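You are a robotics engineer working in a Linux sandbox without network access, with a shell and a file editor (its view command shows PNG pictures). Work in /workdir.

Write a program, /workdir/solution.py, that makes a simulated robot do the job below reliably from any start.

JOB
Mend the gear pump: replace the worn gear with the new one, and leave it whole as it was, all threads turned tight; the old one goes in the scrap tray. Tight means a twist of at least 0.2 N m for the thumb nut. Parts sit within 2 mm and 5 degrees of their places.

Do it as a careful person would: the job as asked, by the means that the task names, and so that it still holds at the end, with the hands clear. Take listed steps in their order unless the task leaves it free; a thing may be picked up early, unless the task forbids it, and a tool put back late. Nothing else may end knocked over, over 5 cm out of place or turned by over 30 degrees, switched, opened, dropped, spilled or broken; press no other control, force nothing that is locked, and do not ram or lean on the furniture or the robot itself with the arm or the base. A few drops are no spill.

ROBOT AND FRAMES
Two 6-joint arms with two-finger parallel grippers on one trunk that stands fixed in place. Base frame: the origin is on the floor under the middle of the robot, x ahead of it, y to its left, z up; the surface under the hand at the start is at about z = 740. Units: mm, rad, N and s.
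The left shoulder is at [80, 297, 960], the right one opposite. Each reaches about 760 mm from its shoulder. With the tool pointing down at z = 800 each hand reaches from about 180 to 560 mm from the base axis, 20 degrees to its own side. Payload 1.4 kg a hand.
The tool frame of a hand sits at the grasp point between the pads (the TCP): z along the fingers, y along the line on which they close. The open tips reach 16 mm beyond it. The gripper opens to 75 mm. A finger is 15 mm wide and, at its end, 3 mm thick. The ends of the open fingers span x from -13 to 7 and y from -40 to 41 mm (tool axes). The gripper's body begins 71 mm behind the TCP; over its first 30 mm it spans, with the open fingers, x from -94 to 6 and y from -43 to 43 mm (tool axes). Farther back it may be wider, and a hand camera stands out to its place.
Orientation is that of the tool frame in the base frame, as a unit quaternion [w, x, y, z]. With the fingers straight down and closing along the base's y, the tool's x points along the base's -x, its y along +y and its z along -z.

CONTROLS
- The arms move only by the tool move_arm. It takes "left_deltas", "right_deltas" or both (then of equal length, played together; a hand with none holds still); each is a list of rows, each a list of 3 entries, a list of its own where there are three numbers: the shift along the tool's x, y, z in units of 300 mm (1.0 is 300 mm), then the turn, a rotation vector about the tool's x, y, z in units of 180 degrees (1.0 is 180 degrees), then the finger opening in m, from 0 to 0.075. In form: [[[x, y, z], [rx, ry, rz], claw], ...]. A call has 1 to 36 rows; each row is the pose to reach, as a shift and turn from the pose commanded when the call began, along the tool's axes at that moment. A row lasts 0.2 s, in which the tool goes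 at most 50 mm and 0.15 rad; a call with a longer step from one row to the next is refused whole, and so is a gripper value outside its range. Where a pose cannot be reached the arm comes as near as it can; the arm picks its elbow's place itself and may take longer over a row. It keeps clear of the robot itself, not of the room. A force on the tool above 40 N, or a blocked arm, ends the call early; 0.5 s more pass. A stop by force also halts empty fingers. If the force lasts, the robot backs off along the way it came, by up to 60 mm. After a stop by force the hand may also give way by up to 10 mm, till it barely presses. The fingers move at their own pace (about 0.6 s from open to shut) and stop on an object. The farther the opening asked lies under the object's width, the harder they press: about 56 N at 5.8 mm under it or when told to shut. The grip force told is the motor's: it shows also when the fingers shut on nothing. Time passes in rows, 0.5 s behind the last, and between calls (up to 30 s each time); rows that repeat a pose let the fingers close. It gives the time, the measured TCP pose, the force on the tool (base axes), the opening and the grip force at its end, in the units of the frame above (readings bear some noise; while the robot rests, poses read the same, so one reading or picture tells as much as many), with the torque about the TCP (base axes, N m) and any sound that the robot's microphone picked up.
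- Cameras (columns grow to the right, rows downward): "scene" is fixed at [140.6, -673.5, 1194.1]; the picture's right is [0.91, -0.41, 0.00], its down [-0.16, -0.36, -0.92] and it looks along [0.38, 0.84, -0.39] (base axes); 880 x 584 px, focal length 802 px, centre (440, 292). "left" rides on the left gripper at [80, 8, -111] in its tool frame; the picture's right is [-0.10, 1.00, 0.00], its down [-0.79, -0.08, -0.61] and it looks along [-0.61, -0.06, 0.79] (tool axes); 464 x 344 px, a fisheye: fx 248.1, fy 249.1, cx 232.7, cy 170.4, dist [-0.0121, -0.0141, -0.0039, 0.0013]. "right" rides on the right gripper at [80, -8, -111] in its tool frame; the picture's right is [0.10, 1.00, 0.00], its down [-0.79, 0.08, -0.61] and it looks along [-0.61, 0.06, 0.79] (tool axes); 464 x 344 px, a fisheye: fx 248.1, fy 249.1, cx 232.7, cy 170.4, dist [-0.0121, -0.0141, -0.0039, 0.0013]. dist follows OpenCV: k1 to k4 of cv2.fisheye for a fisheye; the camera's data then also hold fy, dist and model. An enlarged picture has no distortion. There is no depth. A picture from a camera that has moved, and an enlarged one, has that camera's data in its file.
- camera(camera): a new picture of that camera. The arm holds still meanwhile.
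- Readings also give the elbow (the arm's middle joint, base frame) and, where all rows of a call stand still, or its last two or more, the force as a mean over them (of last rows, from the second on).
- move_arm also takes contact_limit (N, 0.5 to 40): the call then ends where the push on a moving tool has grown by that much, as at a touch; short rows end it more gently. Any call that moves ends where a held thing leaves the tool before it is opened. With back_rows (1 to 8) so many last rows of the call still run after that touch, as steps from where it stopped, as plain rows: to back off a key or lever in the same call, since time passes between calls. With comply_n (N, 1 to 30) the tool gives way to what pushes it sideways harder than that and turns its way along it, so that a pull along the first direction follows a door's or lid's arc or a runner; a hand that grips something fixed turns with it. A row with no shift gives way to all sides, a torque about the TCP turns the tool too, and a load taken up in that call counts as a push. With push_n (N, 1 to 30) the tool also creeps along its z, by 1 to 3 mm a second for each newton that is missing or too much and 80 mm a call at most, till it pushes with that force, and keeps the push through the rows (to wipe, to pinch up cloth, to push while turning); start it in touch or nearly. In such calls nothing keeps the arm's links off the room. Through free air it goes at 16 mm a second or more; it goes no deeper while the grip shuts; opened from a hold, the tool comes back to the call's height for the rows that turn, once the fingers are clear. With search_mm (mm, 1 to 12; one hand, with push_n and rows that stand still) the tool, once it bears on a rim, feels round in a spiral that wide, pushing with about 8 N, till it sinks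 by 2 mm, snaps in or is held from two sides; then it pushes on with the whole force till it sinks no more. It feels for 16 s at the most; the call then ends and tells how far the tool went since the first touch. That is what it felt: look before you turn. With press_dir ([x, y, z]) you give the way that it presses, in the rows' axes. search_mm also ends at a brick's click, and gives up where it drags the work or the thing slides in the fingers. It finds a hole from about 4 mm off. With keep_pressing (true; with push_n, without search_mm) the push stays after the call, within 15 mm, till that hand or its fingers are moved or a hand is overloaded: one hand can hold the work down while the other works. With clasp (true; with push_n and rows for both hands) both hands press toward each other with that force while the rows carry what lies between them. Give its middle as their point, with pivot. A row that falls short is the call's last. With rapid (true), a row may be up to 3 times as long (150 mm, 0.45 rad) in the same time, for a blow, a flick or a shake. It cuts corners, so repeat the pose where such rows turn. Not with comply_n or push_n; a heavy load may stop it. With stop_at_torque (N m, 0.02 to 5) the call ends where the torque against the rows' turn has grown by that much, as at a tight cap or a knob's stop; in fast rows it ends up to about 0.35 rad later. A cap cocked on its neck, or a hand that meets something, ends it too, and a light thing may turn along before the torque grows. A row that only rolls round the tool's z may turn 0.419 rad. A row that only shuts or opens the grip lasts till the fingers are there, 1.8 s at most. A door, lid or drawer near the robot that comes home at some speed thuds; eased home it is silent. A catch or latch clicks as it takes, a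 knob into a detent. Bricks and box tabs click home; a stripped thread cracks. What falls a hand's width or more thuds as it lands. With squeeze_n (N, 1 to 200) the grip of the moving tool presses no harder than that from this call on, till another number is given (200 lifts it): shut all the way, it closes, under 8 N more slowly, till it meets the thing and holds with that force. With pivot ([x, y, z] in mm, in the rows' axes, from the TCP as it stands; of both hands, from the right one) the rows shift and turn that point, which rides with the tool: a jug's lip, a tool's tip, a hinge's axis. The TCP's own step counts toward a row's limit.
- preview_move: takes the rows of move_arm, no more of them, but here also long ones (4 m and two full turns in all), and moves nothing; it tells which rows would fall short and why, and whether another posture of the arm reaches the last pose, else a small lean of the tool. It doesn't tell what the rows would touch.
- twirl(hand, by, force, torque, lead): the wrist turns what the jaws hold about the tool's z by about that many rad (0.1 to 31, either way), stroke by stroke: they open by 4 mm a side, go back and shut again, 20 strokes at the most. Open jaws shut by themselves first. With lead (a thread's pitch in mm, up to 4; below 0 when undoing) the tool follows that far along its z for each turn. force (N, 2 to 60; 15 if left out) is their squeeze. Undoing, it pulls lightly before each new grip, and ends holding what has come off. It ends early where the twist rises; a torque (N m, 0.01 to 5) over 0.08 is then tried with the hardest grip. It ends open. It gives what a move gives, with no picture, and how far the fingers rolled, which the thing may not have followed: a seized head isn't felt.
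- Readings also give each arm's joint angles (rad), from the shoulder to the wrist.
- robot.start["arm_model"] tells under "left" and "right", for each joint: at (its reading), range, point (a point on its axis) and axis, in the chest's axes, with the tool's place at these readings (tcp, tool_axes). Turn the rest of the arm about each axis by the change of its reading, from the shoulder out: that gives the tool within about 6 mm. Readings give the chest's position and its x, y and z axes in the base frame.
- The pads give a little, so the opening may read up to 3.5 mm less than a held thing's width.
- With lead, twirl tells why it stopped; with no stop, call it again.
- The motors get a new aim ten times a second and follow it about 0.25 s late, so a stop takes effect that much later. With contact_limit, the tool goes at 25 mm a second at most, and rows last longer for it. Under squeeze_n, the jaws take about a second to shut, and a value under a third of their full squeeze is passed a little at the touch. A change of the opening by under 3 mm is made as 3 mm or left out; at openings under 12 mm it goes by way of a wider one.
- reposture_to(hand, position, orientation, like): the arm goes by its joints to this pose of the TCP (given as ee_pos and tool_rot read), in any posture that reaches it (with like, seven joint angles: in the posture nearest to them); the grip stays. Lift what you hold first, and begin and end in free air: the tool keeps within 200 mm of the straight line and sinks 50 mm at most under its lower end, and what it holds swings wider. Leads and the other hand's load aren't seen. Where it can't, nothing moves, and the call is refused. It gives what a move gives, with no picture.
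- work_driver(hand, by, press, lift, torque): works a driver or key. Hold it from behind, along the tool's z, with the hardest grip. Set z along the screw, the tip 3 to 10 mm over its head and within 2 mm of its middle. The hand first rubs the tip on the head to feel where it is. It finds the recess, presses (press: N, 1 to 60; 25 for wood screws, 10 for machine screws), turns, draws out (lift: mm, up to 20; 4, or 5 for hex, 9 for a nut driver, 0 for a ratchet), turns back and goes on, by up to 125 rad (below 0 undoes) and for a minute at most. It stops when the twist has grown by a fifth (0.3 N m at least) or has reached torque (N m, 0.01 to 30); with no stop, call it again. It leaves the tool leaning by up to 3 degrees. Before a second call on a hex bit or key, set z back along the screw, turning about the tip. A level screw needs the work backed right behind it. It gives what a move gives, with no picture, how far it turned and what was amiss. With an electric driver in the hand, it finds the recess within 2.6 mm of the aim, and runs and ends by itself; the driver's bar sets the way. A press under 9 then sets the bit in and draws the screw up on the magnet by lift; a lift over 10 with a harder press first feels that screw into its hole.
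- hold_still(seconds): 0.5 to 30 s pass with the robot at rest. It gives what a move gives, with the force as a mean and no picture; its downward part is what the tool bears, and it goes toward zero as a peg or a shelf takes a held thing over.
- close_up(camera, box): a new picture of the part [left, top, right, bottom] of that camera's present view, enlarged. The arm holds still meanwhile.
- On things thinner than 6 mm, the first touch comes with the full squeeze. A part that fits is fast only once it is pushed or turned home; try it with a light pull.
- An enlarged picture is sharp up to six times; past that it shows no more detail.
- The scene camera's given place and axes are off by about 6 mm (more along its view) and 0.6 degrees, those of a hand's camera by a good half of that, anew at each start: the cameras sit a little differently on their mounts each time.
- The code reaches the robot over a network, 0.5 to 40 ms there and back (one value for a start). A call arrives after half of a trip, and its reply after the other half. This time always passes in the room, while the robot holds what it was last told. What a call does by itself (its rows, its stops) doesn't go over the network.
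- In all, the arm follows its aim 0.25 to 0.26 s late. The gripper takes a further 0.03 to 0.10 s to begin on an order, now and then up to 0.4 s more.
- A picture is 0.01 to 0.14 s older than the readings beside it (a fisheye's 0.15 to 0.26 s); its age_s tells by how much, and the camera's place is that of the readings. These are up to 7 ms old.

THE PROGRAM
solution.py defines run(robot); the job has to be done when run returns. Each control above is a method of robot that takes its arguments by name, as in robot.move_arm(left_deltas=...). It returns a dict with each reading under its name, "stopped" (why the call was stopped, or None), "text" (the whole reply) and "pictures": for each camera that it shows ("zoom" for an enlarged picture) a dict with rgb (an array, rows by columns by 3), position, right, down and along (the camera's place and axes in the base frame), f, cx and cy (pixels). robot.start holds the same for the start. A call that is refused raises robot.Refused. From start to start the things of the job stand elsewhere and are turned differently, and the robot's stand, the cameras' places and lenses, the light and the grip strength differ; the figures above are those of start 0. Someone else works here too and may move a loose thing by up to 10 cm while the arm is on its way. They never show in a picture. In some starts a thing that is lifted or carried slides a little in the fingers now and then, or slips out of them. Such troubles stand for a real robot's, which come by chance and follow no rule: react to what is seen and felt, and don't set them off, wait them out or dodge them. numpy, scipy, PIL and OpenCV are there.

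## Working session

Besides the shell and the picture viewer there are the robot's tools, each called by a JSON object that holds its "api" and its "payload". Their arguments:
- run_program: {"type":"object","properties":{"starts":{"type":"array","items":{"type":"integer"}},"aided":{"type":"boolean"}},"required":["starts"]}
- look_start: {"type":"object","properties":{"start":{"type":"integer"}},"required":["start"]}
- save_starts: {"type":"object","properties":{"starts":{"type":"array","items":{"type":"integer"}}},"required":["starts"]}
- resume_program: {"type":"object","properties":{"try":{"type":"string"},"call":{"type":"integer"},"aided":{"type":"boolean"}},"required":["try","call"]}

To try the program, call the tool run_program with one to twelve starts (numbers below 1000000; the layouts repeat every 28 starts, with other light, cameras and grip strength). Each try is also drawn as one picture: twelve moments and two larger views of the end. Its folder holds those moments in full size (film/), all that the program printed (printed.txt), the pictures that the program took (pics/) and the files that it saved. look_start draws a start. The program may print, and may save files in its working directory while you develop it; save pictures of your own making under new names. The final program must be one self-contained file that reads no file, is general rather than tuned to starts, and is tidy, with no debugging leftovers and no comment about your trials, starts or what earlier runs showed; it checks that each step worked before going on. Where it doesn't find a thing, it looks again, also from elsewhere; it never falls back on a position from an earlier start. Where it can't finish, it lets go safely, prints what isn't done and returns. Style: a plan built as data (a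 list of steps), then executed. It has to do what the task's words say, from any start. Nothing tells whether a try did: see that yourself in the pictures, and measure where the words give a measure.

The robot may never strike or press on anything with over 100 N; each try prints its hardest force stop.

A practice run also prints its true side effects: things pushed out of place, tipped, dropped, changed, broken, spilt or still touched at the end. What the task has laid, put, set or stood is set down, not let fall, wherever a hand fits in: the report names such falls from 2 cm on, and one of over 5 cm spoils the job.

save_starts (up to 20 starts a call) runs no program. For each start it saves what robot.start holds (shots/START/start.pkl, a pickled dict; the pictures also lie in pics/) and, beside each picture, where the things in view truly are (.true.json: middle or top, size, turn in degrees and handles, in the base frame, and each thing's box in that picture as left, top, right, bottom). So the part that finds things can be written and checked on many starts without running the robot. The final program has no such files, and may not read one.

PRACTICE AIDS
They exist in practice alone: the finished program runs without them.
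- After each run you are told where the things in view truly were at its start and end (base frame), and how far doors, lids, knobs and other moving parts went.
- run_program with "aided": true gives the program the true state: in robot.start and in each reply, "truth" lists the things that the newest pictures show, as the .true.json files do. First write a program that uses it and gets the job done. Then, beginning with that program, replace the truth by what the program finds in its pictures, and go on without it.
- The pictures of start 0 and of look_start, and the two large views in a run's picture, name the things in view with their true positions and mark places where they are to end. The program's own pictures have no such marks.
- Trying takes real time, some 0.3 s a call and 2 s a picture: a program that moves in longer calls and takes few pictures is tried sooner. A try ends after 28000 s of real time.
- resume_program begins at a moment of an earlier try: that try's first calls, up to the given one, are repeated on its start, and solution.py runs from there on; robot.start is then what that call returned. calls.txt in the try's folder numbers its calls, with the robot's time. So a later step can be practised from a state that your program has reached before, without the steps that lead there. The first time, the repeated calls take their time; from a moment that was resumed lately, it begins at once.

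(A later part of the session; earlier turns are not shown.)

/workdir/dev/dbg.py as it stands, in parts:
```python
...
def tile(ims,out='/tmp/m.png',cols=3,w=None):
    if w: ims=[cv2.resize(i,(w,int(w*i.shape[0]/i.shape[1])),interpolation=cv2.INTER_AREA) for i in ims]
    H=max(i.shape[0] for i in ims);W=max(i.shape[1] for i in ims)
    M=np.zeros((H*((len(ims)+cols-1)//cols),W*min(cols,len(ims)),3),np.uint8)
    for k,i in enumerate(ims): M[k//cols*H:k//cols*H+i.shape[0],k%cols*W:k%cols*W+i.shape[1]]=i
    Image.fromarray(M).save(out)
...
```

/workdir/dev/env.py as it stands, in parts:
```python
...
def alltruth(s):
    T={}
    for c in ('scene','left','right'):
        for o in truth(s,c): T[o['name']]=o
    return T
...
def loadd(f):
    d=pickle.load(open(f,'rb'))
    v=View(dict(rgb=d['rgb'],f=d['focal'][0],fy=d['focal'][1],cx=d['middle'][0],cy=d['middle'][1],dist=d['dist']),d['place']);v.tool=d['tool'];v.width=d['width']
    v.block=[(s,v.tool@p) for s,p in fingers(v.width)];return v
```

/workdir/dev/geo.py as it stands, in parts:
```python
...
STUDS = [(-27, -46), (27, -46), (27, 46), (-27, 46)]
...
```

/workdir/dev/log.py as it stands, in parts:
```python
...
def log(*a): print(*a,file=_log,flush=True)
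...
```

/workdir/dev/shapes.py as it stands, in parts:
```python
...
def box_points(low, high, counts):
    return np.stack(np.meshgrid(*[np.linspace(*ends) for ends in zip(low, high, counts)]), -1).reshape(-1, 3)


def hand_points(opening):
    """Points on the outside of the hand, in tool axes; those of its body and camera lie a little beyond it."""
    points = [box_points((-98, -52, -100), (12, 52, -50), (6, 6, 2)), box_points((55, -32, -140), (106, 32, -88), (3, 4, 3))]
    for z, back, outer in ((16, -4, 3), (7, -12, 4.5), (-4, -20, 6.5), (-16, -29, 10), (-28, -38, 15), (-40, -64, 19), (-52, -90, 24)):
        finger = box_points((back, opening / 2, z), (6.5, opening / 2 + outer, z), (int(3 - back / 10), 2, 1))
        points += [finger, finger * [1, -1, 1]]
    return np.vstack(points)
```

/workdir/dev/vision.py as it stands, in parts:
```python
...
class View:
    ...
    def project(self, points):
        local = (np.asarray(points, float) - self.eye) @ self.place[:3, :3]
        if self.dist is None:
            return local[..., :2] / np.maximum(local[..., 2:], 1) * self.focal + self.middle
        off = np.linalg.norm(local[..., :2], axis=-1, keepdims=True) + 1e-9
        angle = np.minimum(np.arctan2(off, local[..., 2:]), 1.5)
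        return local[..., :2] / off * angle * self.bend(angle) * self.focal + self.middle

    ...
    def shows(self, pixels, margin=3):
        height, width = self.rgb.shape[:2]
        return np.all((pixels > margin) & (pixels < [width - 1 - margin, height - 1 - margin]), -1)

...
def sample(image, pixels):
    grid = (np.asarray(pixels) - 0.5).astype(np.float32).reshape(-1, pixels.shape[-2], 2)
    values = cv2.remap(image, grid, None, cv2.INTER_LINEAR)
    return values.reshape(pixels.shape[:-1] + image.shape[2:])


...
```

View /tmp/m.png

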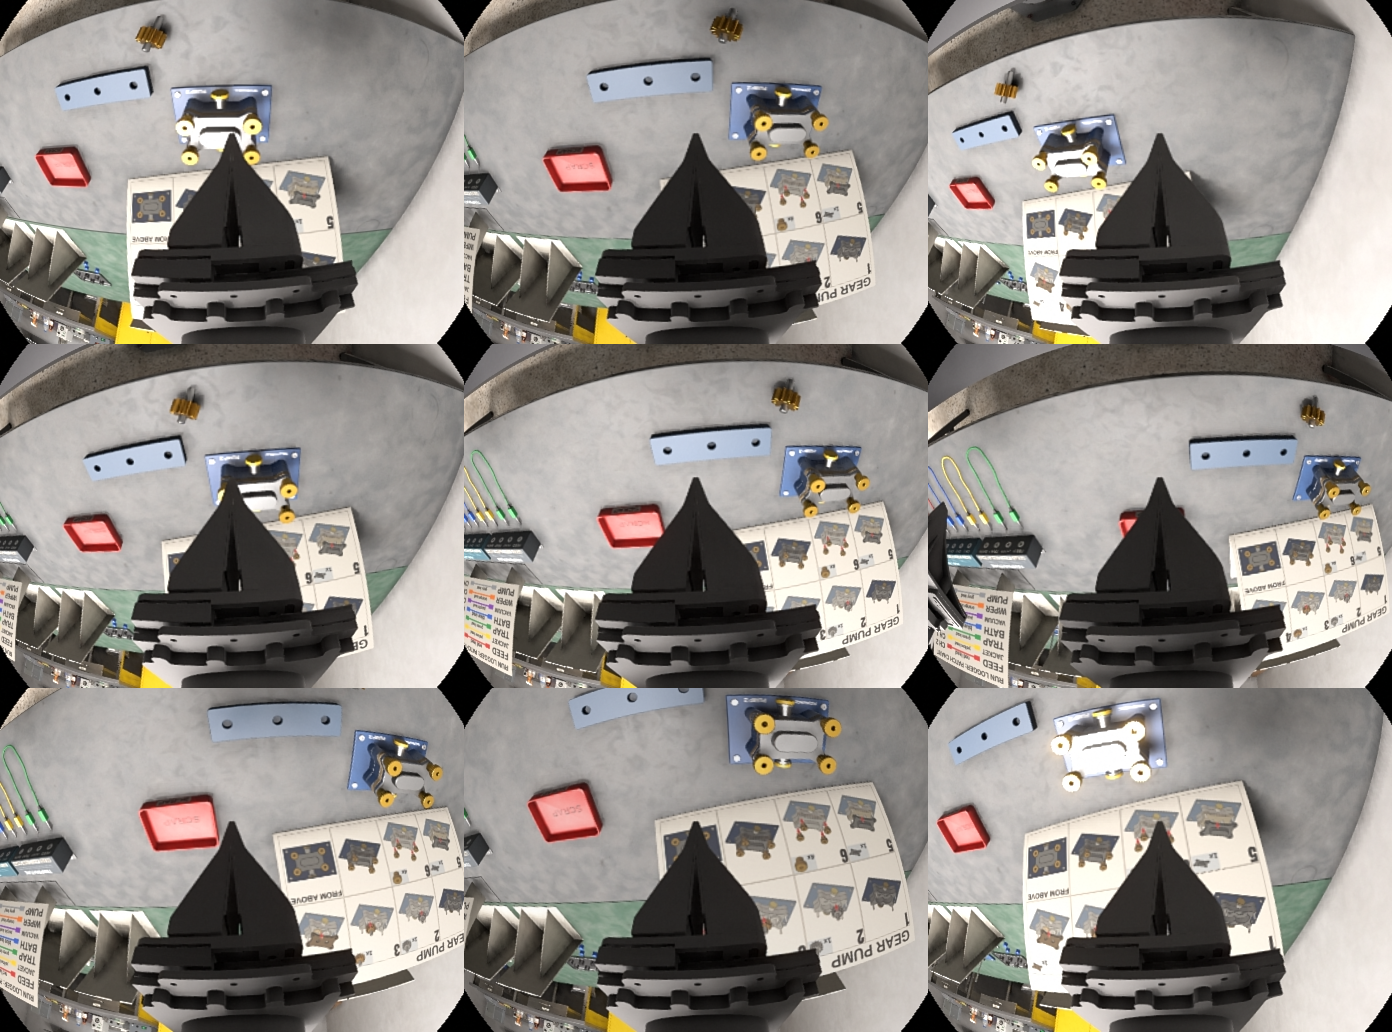

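{"api": "run_program", "payload": {"starts": [29,30,31,32,33,37,38,39,41,46,49,53], "aided": true}}

```text
start 29: the program ran to its end; ended at 53 s after 46 calls; force stops 0; side effects: none; picture: runs/015_start29/film.png
truly, at the start (base frame, mm): new gear middle [437.0, 202.0, 768.0], turned -20.0 degrees; beige wear plate middle [538.0, 230.0, 786.0], turned -90.0 degrees; pump cover middle [538.0, 230.0, 801.0], turned -90.0 degrees; thumb nut middle [511.0, 276.0, 810.0], turned -90.0 degrees; thumb nut middle [565.0, 276.0, 810.0], turned -90.0 degrees; thumb nut middle [511.0, 184.0, 810.0], turned -90.0 degrees; thumb nut middle [565.0, 184.0, 810.0], turned -90.0 degrees; scrap top [638.0, -150.0, 744.0], turned -90.0 degrees; gear holder middle [518.0, 10.0, 749.0], turned -90.0 degrees
truly, at the end (base frame, mm): new gear middle [437.0, 202.0, 768.0], turned -20.0 degrees; beige wear plate middle [538.0, 230.0, 786.0], turned -90.0 degrees; pump cover middle [538.0, 230.0, 801.0], turned -90.0 degrees; thumb nut middle [511.0, 276.0, 810.0], turned -90.0 degrees; thumb nut middle [565.0, 276.0, 810.0], turned -90.0 degrees; thumb nut middle [511.0, 184.0, 810.0], turned -90.0 degrees; thumb nut middle [565.0, 184.0, 810.0], turned -90.0 degrees; scrap top [638.0, -150.0, 744.0], turned -90.0 degrees; green lead middle [459.0, -488.0, 743.0]; leaflet middle [722.0, 161.0, 873.0], turned -92.0 degrees; green plug middle [577.0, -462.0, 747.0], turned -90.0 degrees; green plug middle [577.0, -514.0, 747.0], turned -90.0 degrees; gear holder middle [518.0, 10.0, 749.0], turned -90.0 degrees

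start 30: the program ran to its end; ended at 53 s after 46 calls; force stops 0; side effects: none; picture: runs/015_start30/film.png
truly, at the start (base frame, mm): new gear middle [591.0, 17.0, 768.0], turned 73.0 degrees; beige wear plate middle [538.0, 180.0, 786.0], turned -90.0 degrees; pump cover middle [538.0, 180.0, 801.0], turned -90.0 degrees; thumb nut middle [511.0, 226.0, 810.0], turned -90.0 degrees; thumb nut middle [565.0, 226.0, 810.0], turned -90.0 degrees; thumb nut middle [511.0, 134.0, 810.0], turned -90.0 degrees; thumb nut middle [565.0, 134.0, 810.0], turned -90.0 degrees; scrap top [638.0, -200.0, 744.0], turned -90.0 degrees; gear holder middle [518.0, -40.0, 749.0], turned -90.0 degrees
truly, at the end (base frame, mm): new gear middle [591.0, 17.0, 768.0], turned 73.0 degrees; beige wear plate middle [538.0, 180.0, 786.0], turned -90.0 degrees; pump cover middle [538.0, 180.0, 801.0], turned -90.0 degrees; thumb nut middle [511.0, 226.0, 810.0], turned -90.0 degrees; thumb nut middle [565.0, 226.0, 810.0], turned -90.0 degrees; thumb nut middle [511.0, 134.0, 810.0], turned -90.0 degrees; thumb nut middle [565.0, 134.0, 810.0], turned -90.0 degrees; scrap top [638.0, -200.0, 744.0], turned -90.0 degrees; green lead middle [458.0, -538.0, 743.0]; green plug middle [577.0, -512.0, 747.0], turned -90.0 degrees; leaflet middle [762.0, 130.0, 873.0], turned -81.0 degrees; gear holder middle [518.0, -40.0, 749.0], turned -90.0 degrees

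start 31: the program ran to its end; ended at 51 s after 46 calls; force stops 0; side effects: none; picture: runs/015_start31/film.png
truly, at the start (base frame, mm): new gear middle [341.0, 135.0, 768.0], turned -134.0 degrees; beige wear plate middle [488.0, 230.0, 786.0], turned -90.0 degrees; pump cover middle [488.0, 230.0, 801.0], turned -90.0 degrees; thumb nut middle [461.0, 276.0, 810.0], turned -90.0 degrees; thumb nut middle [515.0, 276.0, 810.0], turned -90.0 degrees; thumb nut middle [461.0, 184.0, 810.0], turned -90.0 degrees; thumb nut middle [515.0, 184.0, 810.0], turned -90.0 degrees; scrap top [570.0, 57.0, 744.0], turned 98.0 degrees; gear holder middle [468.0, 10.0, 749.0], turned -90.0 degrees; scrap tray middle [570.0, 57.0, 754.0], turned 98.0 degrees
truly, at the end (base frame, mm): new gear middle [341.0, 135.0, 768.0], turned -134.0 degrees; beige wear plate middle [488.0, 230.0, 786.0], turned -90.0 degrees; pump cover middle [488.0, 230.0, 801.0], turned -90.0 degrees; thumb nut middle [461.0, 276.0, 810.0], turned -90.0 degrees; thumb nut middle [515.0, 276.0, 810.0], turned -90.0 degrees; thumb nut middle [461.0, 184.0, 810.0], turned -90.0 degrees; thumb nut middle [515.0, 184.0, 810.0], turned -90.0 degrees; scrap top [570.0, 57.0, 744.0], turned 98.0 degrees; green lead middle [409.0, -488.0, 743.0]; green plug middle [527.0, -462.0, 747.0], turned -90.0 degrees; green plug middle [527.0, -514.0, 747.0], turned -90.0 degrees; scrap tray middle [570.0, 57.0, 754.0], turned 98.0 degrees; yellow plug middle [524.0, -566.0, 747.0], turned -90.0 degrees; gear holder middle [468.0, 10.0, 749.0], turned -90.0 degrees

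start 32: the program ran to its end; ended at 53 s after 46 calls; force stops 0; side effects: none; picture: runs/015_start32/film.png
truly, at the start (base frame, mm): new gear middle [446.0, -186.0, 768.0], turned -23.0 degrees; beige wear plate middle [538.0, 130.0, 786.0], turned -90.0 degrees; pump cover middle [538.0, 130.0, 801.0], turned -90.0 degrees; thumb nut middle [511.0, 176.0, 810.0], turned -90.0 degrees; thumb nut middle [565.0, 176.0, 810.0], turned -90.0 degrees; thumb nut middle [511.0, 84.0, 810.0], turned -90.0 degrees; thumb nut middle [565.0, 84.0, 810.0], turned -90.0 degrees; scrap top [638.0, -250.0, 744.0], turned -90.0 degrees; gear holder middle [518.0, -90.0, 749.0], turned -90.0 degrees
truly, at the end (base frame, mm): new gear middle [446.0, -186.0, 768.0], turned -23.0 degrees; beige wear plate middle [538.0, 130.0, 786.0], turned -90.0 degrees; pump cover middle [538.0, 130.0, 801.0], turned -90.0 degrees; thumb nut middle [511.0, 176.0, 810.0], turned -90.0 degrees; thumb nut middle [565.0, 176.0, 810.0], turned -90.0 degrees; thumb nut middle [511.0, 84.0, 810.0], turned -90.0 degrees; thumb nut middle [565.0, 84.0, 810.0], turned -90.0 degrees; scrap top [638.0, -250.0, 744.0], turned -90.0 degrees; green lead middle [458.0, -588.0, 743.0]; leaflet middle [734.0, 156.0, 873.0], turned -95.0 degrees; gear holder middle [518.0, -90.0, 749.0], turned -90.0 degrees

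start 33: the program ran to its end; ended at 53 s after 46 calls; force stops 0; side effects: none; picture: runs/015_start33/film.png
truly, at the start (base frame, mm): new gear middle [453.0, -130.0, 768.0], turned 123.0 degrees; beige wear plate middle [538.0, 130.0, 786.0], turned -90.0 degrees; pump cover middle [538.0, 130.0, 801.0], turned -90.0 degrees; thumb nut middle [511.0, 176.0, 810.0], turned -90.0 degrees; thumb nut middle [565.0, 176.0, 810.0], turned -90.0 degrees; thumb nut middle [511.0, 84.0, 810.0], turned -90.0 degrees; thumb nut middle [565.0, 84.0, 810.0], turned -90.0 degrees; scrap top [617.0, -112.0, 744.0], turned -101.0 degrees; gear holder middle [518.0, -90.0, 749.0], turned -90.0 degrees; scrap tray middle [617.0, -112.0, 754.0], turned -101.0 degrees
truly, at the end (base frame, mm): new gear middle [453.0, -130.0, 768.0], turned 123.0 degrees; beige wear plate middle [538.0, 130.0, 786.0], turned -90.0 degrees; pump cover middle [538.0, 130.0, 801.0], turned -90.0 degrees; thumb nut middle [511.0, 176.0, 810.0], turned -90.0 degrees; thumb nut middle [565.0, 176.0, 810.0], turned -90.0 degrees; thumb nut middle [511.0, 84.0, 810.0], turned -90.0 degrees; thumb nut middle [565.0, 84.0, 810.0], turned -90.0 degrees; scrap top [617.0, -112.0, 744.0], turned -101.0 degrees; green lead middle [458.0, -588.0, 743.0]; gear holder middle [518.0, -90.0, 749.0], turned -90.0 degrees

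start 37: the program ran to its end; ended at 54 s after 46 calls; force stops 0; side effects: none; picture: runs/015_start37/film.png
truly, at the start (base frame, mm): new gear middle [384.0, -228.0, 768.0], turned 108.0 degrees; beige wear plate middle [488.0, 80.0, 786.0], turned -90.0 degrees; pump cover middle [488.0, 80.0, 801.0], turned -90.0 degrees; thumb nut middle [461.0, 126.0, 810.0], turned -90.0 degrees; thumb nut middle [515.0, 126.0, 810.0], turned -90.0 degrees; thumb nut middle [461.0, 34.0, 810.0], turned -90.0 degrees; thumb nut middle [515.0, 34.0, 810.0], turned -90.0 degrees; scrap top [575.0, -135.0, 744.0], turned 91.0 degrees; gear holder middle [468.0, -140.0, 749.0], turned -90.0 degrees; scrap tray middle [575.0, -135.0, 754.0], turned 91.0 degrees
truly, at the end (base frame, mm): new gear middle [384.0, -228.0, 768.0], turned 108.0 degrees; beige wear plate middle [488.0, 80.0, 786.0], turned -90.0 degrees; pump cover middle [488.0, 80.0, 801.0], turned -90.0 degrees; thumb nut middle [461.0, 126.0, 810.0], turned -90.0 degrees; thumb nut middle [515.0, 126.0, 810.0], turned -90.0 degrees; thumb nut middle [461.0, 34.0, 810.0], turned -90.0 degrees; thumb nut middle [515.0, 34.0, 810.0], turned -90.0 degrees; scrap top [575.0, -135.0, 744.0], turned 91.0 degrees; gear holder middle [468.0, -140.0, 749.0], turned -90.0 degrees; green lead middle [408.0, -638.0, 743.0]; scrap tray middle [575.0, -135.0, 754.0], turned 91.0 degrees; green plug middle [527.0, -612.0, 747.0], turned -90.0 degrees

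start 38: the program ran to its end; ended at 53 s after 46 calls; force stops 0; side effects: none; picture: runs/015_start38/film.png
truly, at the start (base frame, mm): new gear middle [525.0, -28.0, 759.0], turned 147.0 degrees; beige wear plate middle [538.0, 180.0, 786.0], turned -90.0 degrees; pump cover middle [538.0, 180.0, 801.0], turned -90.0 degrees; thumb nut middle [511.0, 226.0, 810.0], turned -90.0 degrees; thumb nut middle [565.0, 226.0, 810.0], turned -90.0 degrees; thumb nut middle [511.0, 134.0, 810.0], turned -90.0 degrees; thumb nut middle [565.0, 134.0, 810.0], turned -90.0 degrees; scrap top [638.0, -200.0, 744.0], turned -90.0 degrees; gear holder middle [443.0, -11.0, 749.0], turned -92.0 degrees
truly, at the end (base frame, mm): new gear middle [525.0, -28.0, 759.0], turned 147.0 degrees; beige wear plate middle [538.0, 180.0, 786.0], turned -90.0 degrees; pump cover middle [538.0, 180.0, 801.0], turned -90.0 degrees; thumb nut middle [511.0, 226.0, 810.0], turned -90.0 degrees; thumb nut middle [565.0, 226.0, 810.0], turned -90.0 degrees; thumb nut middle [511.0, 134.0, 810.0], turned -90.0 degrees; thumb nut middle [565.0, 134.0, 810.0], turned -90.0 degrees; scrap top [638.0, -200.0, 744.0], turned -90.0 degrees; green lead middle [458.0, -538.0, 743.0]; green plug middle [577.0, -512.0, 747.0], turned -90.0 degrees; gear holder middle [443.0, -11.0, 749.0], turned -92.0 degrees; leaflet middle [755.0, 124.0, 873.0], turned -99.0 degrees

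start 39: the program ran to its end; ended at 52 s after 46 calls; force stops 0; side effects: none; picture: runs/015_start39/film.png
truly, at the start (base frame, mm): new gear middle [639.0, 52.0, 768.0], turned 165.0 degrees; beige wear plate middle [538.0, 230.0, 786.0], turned -90.0 degrees; pump cover middle [538.0, 230.0, 801.0], turned -90.0 degrees; thumb nut middle [511.0, 276.0, 810.0], turned -90.0 degrees; thumb nut middle [565.0, 276.0, 810.0], turned -90.0 degrees; thumb nut middle [511.0, 184.0, 810.0], turned -90.0 degrees; thumb nut middle [565.0, 184.0, 810.0], turned -90.0 degrees; scrap top [638.0, -150.0, 744.0], turned -90.0 degrees; gear holder middle [518.0, 10.0, 749.0], turned -90.0 degrees; scrap tray middle [638.0, -150.0, 754.0], turned -90.0 degrees
truly, at the end (base frame, mm): new gear middle [639.0, 52.0, 768.0], turned 165.0 degrees; beige wear plate middle [538.0, 230.0, 786.0], turned -90.0 degrees; pump cover middle [538.0, 230.0, 801.0], turned -90.0 degrees; thumb nut middle [511.0, 276.0, 810.0], turned -90.0 degrees; thumb nut middle [565.0, 276.0, 810.0], turned -90.0 degrees; thumb nut middle [511.0, 184.0, 810.0], turned -90.0 degrees; thumb nut middle [565.0, 184.0, 810.0], turned -90.0 degrees; scrap top [638.0, -150.0, 744.0], turned -90.0 degrees; green lead middle [459.0, -488.0, 743.0]; green plug middle [577.0, -462.0, 747.0], turned -90.0 degrees; green plug middle [577.0, -514.0, 747.0], turned -90.0 degrees; gear holder middle [518.0, 10.0, 749.0], turned -90.0 degrees; leaflet middle [798.0, 169.0, 873.0], turned -89.0 degrees

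start 41: the program ran to its end; ended at 54 s after 46 calls; force stops 0; side effects: none; picture: runs/015_start41/film.png
truly, at the start (base frame, mm): new gear middle [423.0, 179.0, 759.0], turned 15.0 degrees; beige wear plate middle [538.0, 230.0, 786.0], turned -90.0 degrees; pump cover middle [538.0, 230.0, 801.0], turned -90.0 degrees; thumb nut middle [511.0, 276.0, 810.0], turned -90.0 degrees; thumb nut middle [565.0, 276.0, 810.0], turned -90.0 degrees; thumb nut middle [511.0, 184.0, 810.0], turned -90.0 degrees; thumb nut middle [565.0, 184.0, 810.0], turned -90.0 degrees; scrap top [638.0, -150.0, 744.0], turned -90.0 degrees; gear holder middle [406.0, 27.0, 749.0], turned -98.0 degrees; leaflet middle [743.0, 265.0, 873.0], turned -91.0 degrees
truly, at the end (base frame, mm): new gear middle [423.0, 179.0, 759.0], turned 15.0 degrees; beige wear plate middle [538.0, 230.0, 786.0], turned -90.0 degrees; pump cover middle [538.0, 230.0, 801.0], turned -90.0 degrees; thumb nut middle [511.0, 276.0, 810.0], turned -90.0 degrees; thumb nut middle [565.0, 276.0, 810.0], turned -90.0 degrees; thumb nut middle [511.0, 184.0, 810.0], turned -90.0 degrees; thumb nut middle [565.0, 184.0, 810.0], turned -90.0 degrees; scrap top [638.0, -150.0, 744.0], turned -90.0 degrees; green lead middle [459.0, -488.0, 743.0]; leaflet middle [743.0, 265.0, 873.0], turned -91.0 degrees; gear holder middle [406.0, 27.0, 749.0], turned -98.0 degrees; green plug middle [577.0, -462.0, 747.0], turned -90.0 degrees; green plug middle [577.0, -514.0, 747.0], turned -90.0 degrees

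start 46: the program ran to its end; ended at 54 s after 46 calls; force stops 0; side effects: none; picture: runs/015_start46/film.png
truly, at the start (base frame, mm): new gear middle [612.0, -96.0, 759.0], turned -142.0 degrees; beige wear plate middle [538.0, 130.0, 786.0], turned -90.0 degrees; pump cover middle [538.0, 130.0, 801.0], turned -90.0 degrees; thumb nut middle [511.0, 176.0, 810.0], turned -90.0 degrees; thumb nut middle [565.0, 176.0, 810.0], turned -90.0 degrees; thumb nut middle [511.0, 84.0, 810.0], turned -90.0 degrees; thumb nut middle [565.0, 84.0, 810.0], turned -90.0 degrees; scrap top [638.0, -250.0, 744.0], turned -90.0 degrees; gear holder middle [528.0, -96.0, 749.0], turned -79.0 degrees
truly, at the end (base frame, mm): new gear middle [612.0, -96.0, 759.0], turned -142.0 degrees; beige wear plate middle [538.0, 130.0, 786.0], turned -90.0 degrees; pump cover middle [538.0, 130.0, 801.0], turned -90.0 degrees; thumb nut middle [511.0, 176.0, 810.0], turned -90.0 degrees; thumb nut middle [565.0, 176.0, 810.0], turned -90.0 degrees; thumb nut middle [511.0, 84.0, 810.0], turned -90.0 degrees; thumb nut middle [565.0, 84.0, 810.0], turned -90.0 degrees; scrap top [638.0, -250.0, 744.0], turned -90.0 degrees; green lead middle [458.0, -588.0, 743.0]; gear holder middle [528.0, -96.0, 749.0], turned -79.0 degrees; leaflet middle [761.0, 111.0, 873.0], turned -91.0 degrees

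start 49: the program ran to its end; ended at 52 s after 46 calls; force stops 0; side effects: none; picture: runs/015_start49/film.png
truly, at the start (base frame, mm): new gear middle [521.0, -256.0, 768.0], turned 71.0 degrees; beige wear plate middle [488.0, 130.0, 786.0], turned -90.0 degrees; pump cover middle [488.0, 130.0, 801.0], turned -90.0 degrees; thumb nut middle [461.0, 176.0, 810.0], turned -90.0 degrees; thumb nut middle [515.0, 176.0, 810.0], turned -90.0 degrees; thumb nut middle [461.0, 84.0, 810.0], turned -90.0 degrees; thumb nut middle [515.0, 84.0, 810.0], turned -90.0 degrees; scrap top [581.0, -98.0, 744.0], turned 109.0 degrees; gear holder middle [468.0, -90.0, 749.0], turned -90.0 degrees; scrap tray middle [581.0, -98.0, 754.0], turned 109.0 degrees
truly, at the end (base frame, mm): new gear middle [521.0, -256.0, 768.0], turned 71.0 degrees; beige wear plate middle [488.0, 130.0, 786.0], turned -90.0 degrees; pump cover middle [488.0, 130.0, 801.0], turned -90.0 degrees; thumb nut middle [461.0, 176.0, 810.0], turned -90.0 degrees; thumb nut middle [515.0, 176.0, 810.0], turned -90.0 degrees; thumb nut middle [461.0, 84.0, 810.0], turned -90.0 degrees; thumb nut middle [515.0, 84.0, 810.0], turned -90.0 degrees; scrap top [581.0, -98.0, 744.0], turned 109.0 degrees; green lead middle [409.0, -588.0, 743.0]; gear holder middle [468.0, -90.0, 749.0], turned -90.0 degrees; green plug middle [527.0, -562.0, 747.0], turned -90.0 degrees

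start 53: the program ran to its end; ended at 52 s after 46 calls; force stops 0; side effects: none; picture: runs/015_start53/film.png
truly, at the start (base frame, mm): new gear middle [597.0, -161.0, 768.0], turned -21.0 degrees; beige wear plate middle [488.0, 130.0, 786.0], turned -90.0 degrees; pump cover middle [488.0, 130.0, 801.0], turned -90.0 degrees; thumb nut middle [461.0, 176.0, 810.0], turned -90.0 degrees; thumb nut middle [515.0, 176.0, 810.0], turned -90.0 degrees; thumb nut middle [461.0, 84.0, 810.0], turned -90.0 degrees; thumb nut middle [515.0, 84.0, 810.0], turned -90.0 degrees; scrap top [576.0, -47.0, 744.0], turned -88.0 degrees; gear holder middle [468.0, -90.0, 749.0], turned -90.0 degrees; scrap tray middle [576.0, -47.0, 754.0], turned -88.0 degrees
truly, at the end (base frame, mm): new gear middle [597.0, -161.0, 768.0], turned -21.0 degrees; beige wear plate middle [488.0, 130.0, 786.0], turned -90.0 degrees; pump cover middle [488.0, 130.0, 801.0], turned -90.0 degrees; thumb nut middle [461.0, 176.0, 810.0], turned -90.0 degrees; thumb nut middle [515.0, 176.0, 810.0], turned -90.0 degrees; thumb nut middle [461.0, 84.0, 810.0], turned -90.0 degrees; thumb nut middle [515.0, 84.0, 810.0], turned -90.0 degrees; scrap top [576.0, -47.0, 744.0], turned -88.0 degrees; green lead middle [408.0, -588.0, 743.0]; gear holder middle [468.0, -90.0, 749.0], turned -90.0 degrees; green plug middle [527.0, -562.0, 747.0], turned -90.0 degrees
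```

```bash
cd /workdir; for d in runs/015_*; do echo $d $(grep -c STOP $d/log.txt) $(grep calib $d/log.txt | cut -d' ' -f3) $(grep sight $d/log.txt | cut -d' ' -f2) $(tail -1 $d/log.txt | sed 's/.*pump off//'); done; grep -h STOP runs/015_*/log.txt | cut -c1-300| head -5
cat > /tmp/a.py <<'E'
exec(open('/workdir/dev/env.py').read())
ims=[]
for s in [29,30,31,32,33,37,38,39,41,46,49,53]:
    ims.append(loadd(f'/workdir/runs/015_start{s}/first1.pkl').rgb)
tile(ims,cols=3)
E
python /tmp/a.py
```

```text
runs/015_start29 0 0.95 0.85 0.60 0.61 0.66 0.57 [-4.7 1.74 0. 0. 0. 0.06]
runs/015_start30 0 0.95 0.94 0.61 0.63 0.63 0.59 [-4.84 2.43 0. 0. 0. 0.5 ]
runs/015_start31 0 0.92 0.92 0.61 0.61 0.62 0.54 [2.79 5.42 0. 0. 0. 0.37]
runs/015_start32 0 0.94 0.97 0.61 0.63 0.60 0.54 [16.48 -0.34 0. 0. 0. -0.15]
runs/015_start33 0 0.93 0.94 0.61 0.62 0.61 0.54 [7.18 3.34 0. 0. 0. 0.91]
runs/015_start37 0 0.95 0.98 0.61 0.64 0.66 0.60 [-0.05 -0.77 0. 0. 0. -1.01]
runs/015_start38 0 0.96 0.92 0.62 0.63 0.65 0.60 [1.83 2.22 0. 0. 0. 0.18]
runs/015_start39 0 0.97 0.87 0.61 0.64 0.65 0.57 [-4.15 -0.57 0. 0. 0. -0.37]
runs/015_start41 0 0.84 0.89 0.61 0.63 0.66 0.57 [ 1.6 2.94 0. 0. 0. -0.19]
runs/015_start46 0 0.88 0.95 0.60 0.62 0.62 0.55 [-4.13 0.91 0. 0. 0. -0.02]
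runs/015_start49 0 0.94 0.96 0.62 0.63 0.62 0.57 [ 8.51 1.61 0. 0. 0. -0.4 ]
runs/015_start53 0 0.94 0.97 0.63 0.62 0.65 0.60 [14.12 4.39 0. 0. 0. 0.03]
```

View /tmp/m.png

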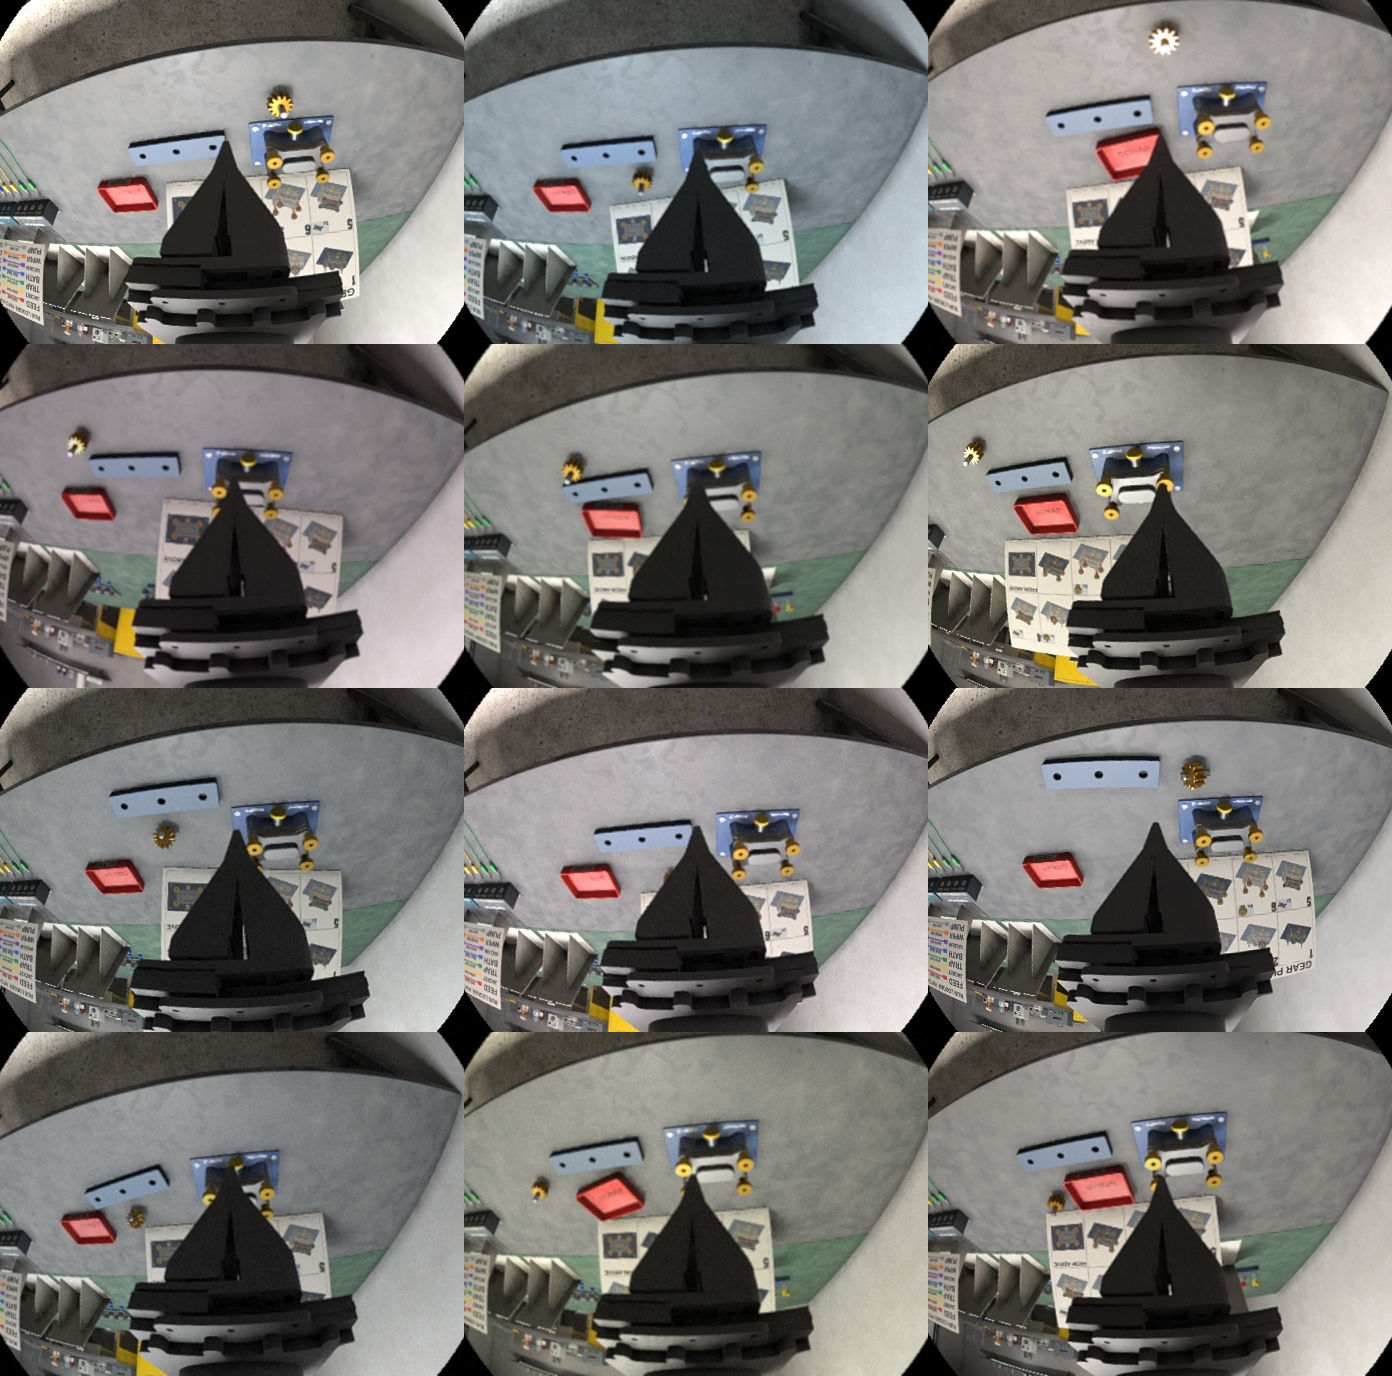

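```bash
cd /workdir; cat > /tmp/a.py <<'E'
exec(open('/workdir/dev/env.py').read())
import glob
def hand_mask(v):
    m=np.zeros(v.rgb.shape[:2],np.uint8)
    P=hand_points(v.width);P=P[P[:,0]<20]
    for sel in (P[:,2]<=-50,(P[:,2]>=-52)&(P[:,1]>0),(P[:,2]>=-52)&(P[:,1]<0),P[:,2]>=-100):
        pass
    return m
rows={}
for d in sorted(glob.glob('runs/01[45]_start*')):
    s=int(d.split('start')[1])%28;T=alltruth(s)
    P=np.array([*T['pump cover']['centre'][:2],740])
    off=np.array(open(d+'/log.txt').read().split('pump off')[-1].strip(' []\n').split(),float)[:3]
    for k in range(7):
        v=loadd(f'{d}/wide{k}.pkl')
        g=box_points((P[0]-180,-300,740),(P[0]+80,450,740),(20,40,1));uv=v.project(g);uv=uv[v.shows(uv)]
        c=sample(v.rgb,uv[None])[0].astype(float);c=c[c.mean(1)>60];W=np.median(c,0)
        rows.setdefault('white',[]).append(W)
        def get(name,pts):
            pts=np.array(pts)+off
            uv=v.project(pts);uv=uv[v.shows(uv)]
            if len(uv)==0:return
            c=sample(v.rgb,uv[None])[0].astype(float)
            for x in c:
                if x.max()>60:
                    l=np.log((x+8)/(W+8));rows.setdefault(name,[]).append([l[0]-l[1],l[2]-l[1],l.mean()])
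        get('pump',[P+[x,y,6] for x in (-45,-20) for y in (-70,70) if (x,y)!=0][1::2]+[P+[-47,30,6],P+[-47,-30,6]])
        get('nut',[P+[x+8,y,82] for x,y in STUDS])
        get('cover',[P+[0,y,72] for y in (-10,10)])
        get('table',[P+[-100,y,0] for y in (150,200,250)])
        get('holder',[np.array([*T['gear holder']['centre'][:2],758])+[0,y,0] for y in (-30,30)])
        if 'scrap' in T: get('tray',[np.array([*T['scrap']['centre'][:2],750])+[0,y,0] for y in (-30,30)])
        get('gear',[np.array(T['new gear']['centre'])+[x,y,0] for x,y in ((12,0),(-12,0),(0,12),(0,-12))])
for k,r in rows.items(): print(k,len(r),*np.percentile(r,[10,25,50,75,90],axis=0).T)
E
python /tmp/a.py; ls runs/011_start0 | head -30; ls runs/0*/pics | wc -l
```

```text
calls.txt
film
film.png
log.txt
o001.png
o003.png
o005.png
o006.png
o010.png
o012.png
o017.png
o019.png
o021.png
o023.png
pics
printed.txt
solution.py
state484.pkl
state514.pkl
state535.pkl
state555.pkl
v002held.pkl
v004held.pkl
v007cover.pkl
v008coverheld.pkl
v009coverparked.pkl
v011plate.pkl
v013plate.pkl
v014plateheld.pkl
v015plateheld.pkl
1133Traceback (most recent call last):
  File "/tmp/a.py", line 32, in <module>
    if 'scrap' in T: get('tray',[np.array([*T['scrap']['centre'][:2],750])+[0,y,0] for y in (-30,30)])
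                                            ~~~~~~~~~~^^^^^^^^^^
KeyError: 'centre'
```

```bash
cd /workdir; cat > /tmp/a2.py <<'E'
exec(open('/workdir/dev/env.py').read())
v=loadd('runs/014_start7/wide5.pkl')
c=np.array([650.-16,286,873]);a=np.radians(8)
u=np.array([np.sin(a),-np.cos(a),0]);w=np.array([np.cos(a)*.5,np.sin(a)*.5,.866])
ims=[]
for n in ('wide4','wide5'):
    v=loadd(f'runs/014_start7/{n}.pkl')
    X,Y=np.meshgrid(np.arange(-240,240,.6),np.arange(170,-170,-.6))
    ims.append(sample(v.rgb,v.project(c+X[...,None]*u+Y[...,None]*w)))
tile(ims,cols=2)
E
python /tmp/a2.py
```

```text
(no output)
```

View /tmp/m.png

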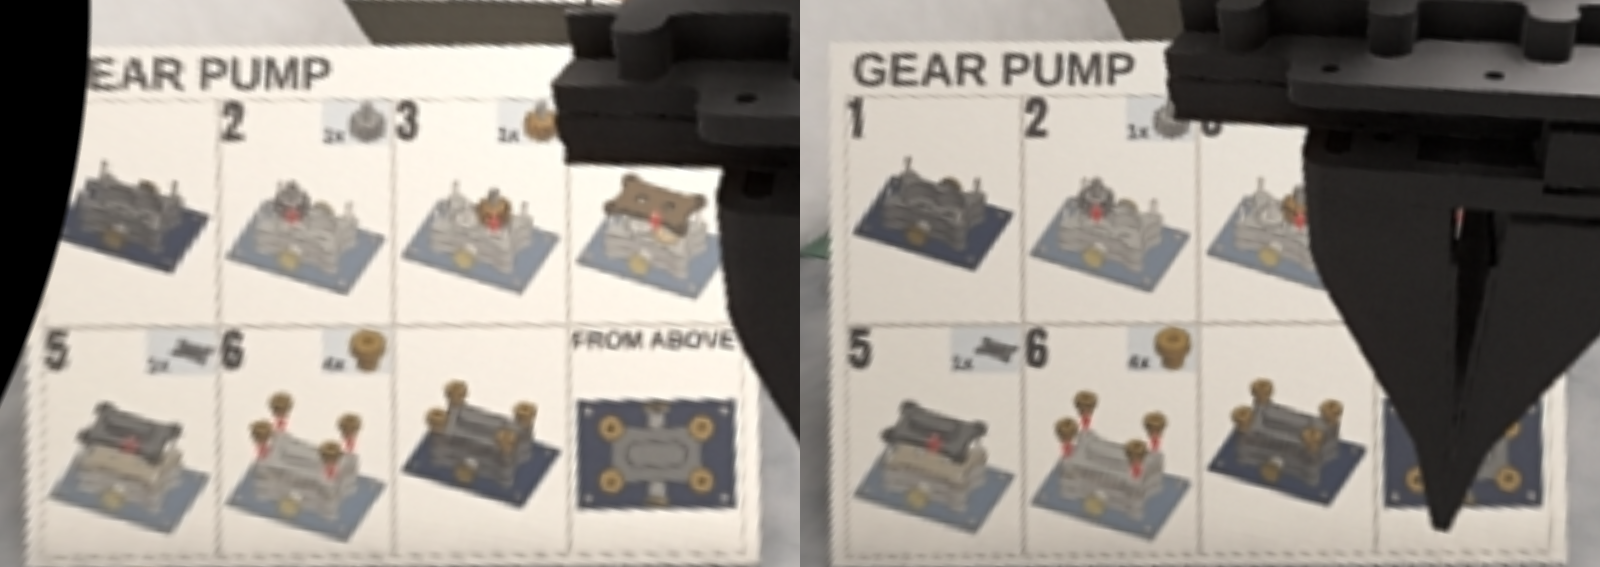

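```bash
cd /workdir; sed -i "s/T\['scrap'\]\['centre'\]/T['scrap']['top']/" /tmp/a.py; python /tmp/a.py; ls runs/011_start0/*.pkl | tr '\n' ' '
```

```text
white 105 [133.4 145.  155.  165.  177.2] [136.  144.  155.  165.  175.6] [134.  142.5 155.  169.  179. ]
pump 409 [-0.18 -0.1  -0.06 -0.02 -0.01] [0.04 0.07 0.13 0.19 0.28] [-0.43 -0.3  -0.13  0.08  0.23]
nut 364 [0.01 0.04 0.08 0.15 0.18] [-0.58 -0.43 -0.26 -0.09 -0.03] [-0.24 -0.12 -0.03  0.15  0.28]
cover 189 [-0.01 -0.    0.    0.01  0.02] [-0.02 -0.01 -0.    0.01  0.01] [0.03 0.08 0.2  0.35 0.45]
table 293 [-0.01  0.    0.01  0.01  0.02] [-0.02 -0.01 -0.01 -0.    0.  ] [-0.17 -0.12 -0.07 -0.03 -0.  ]
holder 196 [-0.11 -0.1  -0.09 -0.08 -0.08] [0.1  0.11 0.12 0.12 0.13] [0.04 0.07 0.09 0.13 0.16]
tray 182 [0.37 0.43 0.48 0.54 0.61] [-0.03 -0.03 -0.02 -0.01 -0.01] [0.01 0.06 0.11 0.15 0.17]
gear 351 [0.02 0.08 0.18 0.25 0.3 ] [-0.85 -0.68 -0.46 -0.18 -0.05] [-0.98 -0.62 -0.28 -0.    0.22]
runs/011_start0/state484.pkl runs/011_start0/state514.pkl runs/011_start0/state535.pkl runs/011_start0/state555.pkl runs/011_start0/v002held.pkl runs/011_start0/v004held.pkl runs/011_start0/v007cover.pkl runs/011_start0/v008coverheld.pkl runs/011_start0/v009coverparked.pkl runs/011_start0/v011plate.pkl runs/011_start0/v013plate.pkl runs/011_start0/v014plateheld.pkl runs/011_start0/v015plateheld.pkl runs/011_start0/v016plateparked.pkl runs/011_start0/v018in.pkl runs/011_start0/v020in.pkl runs/011_start0/v022in.pkl runs/011_start0/v024in.pkl 
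```

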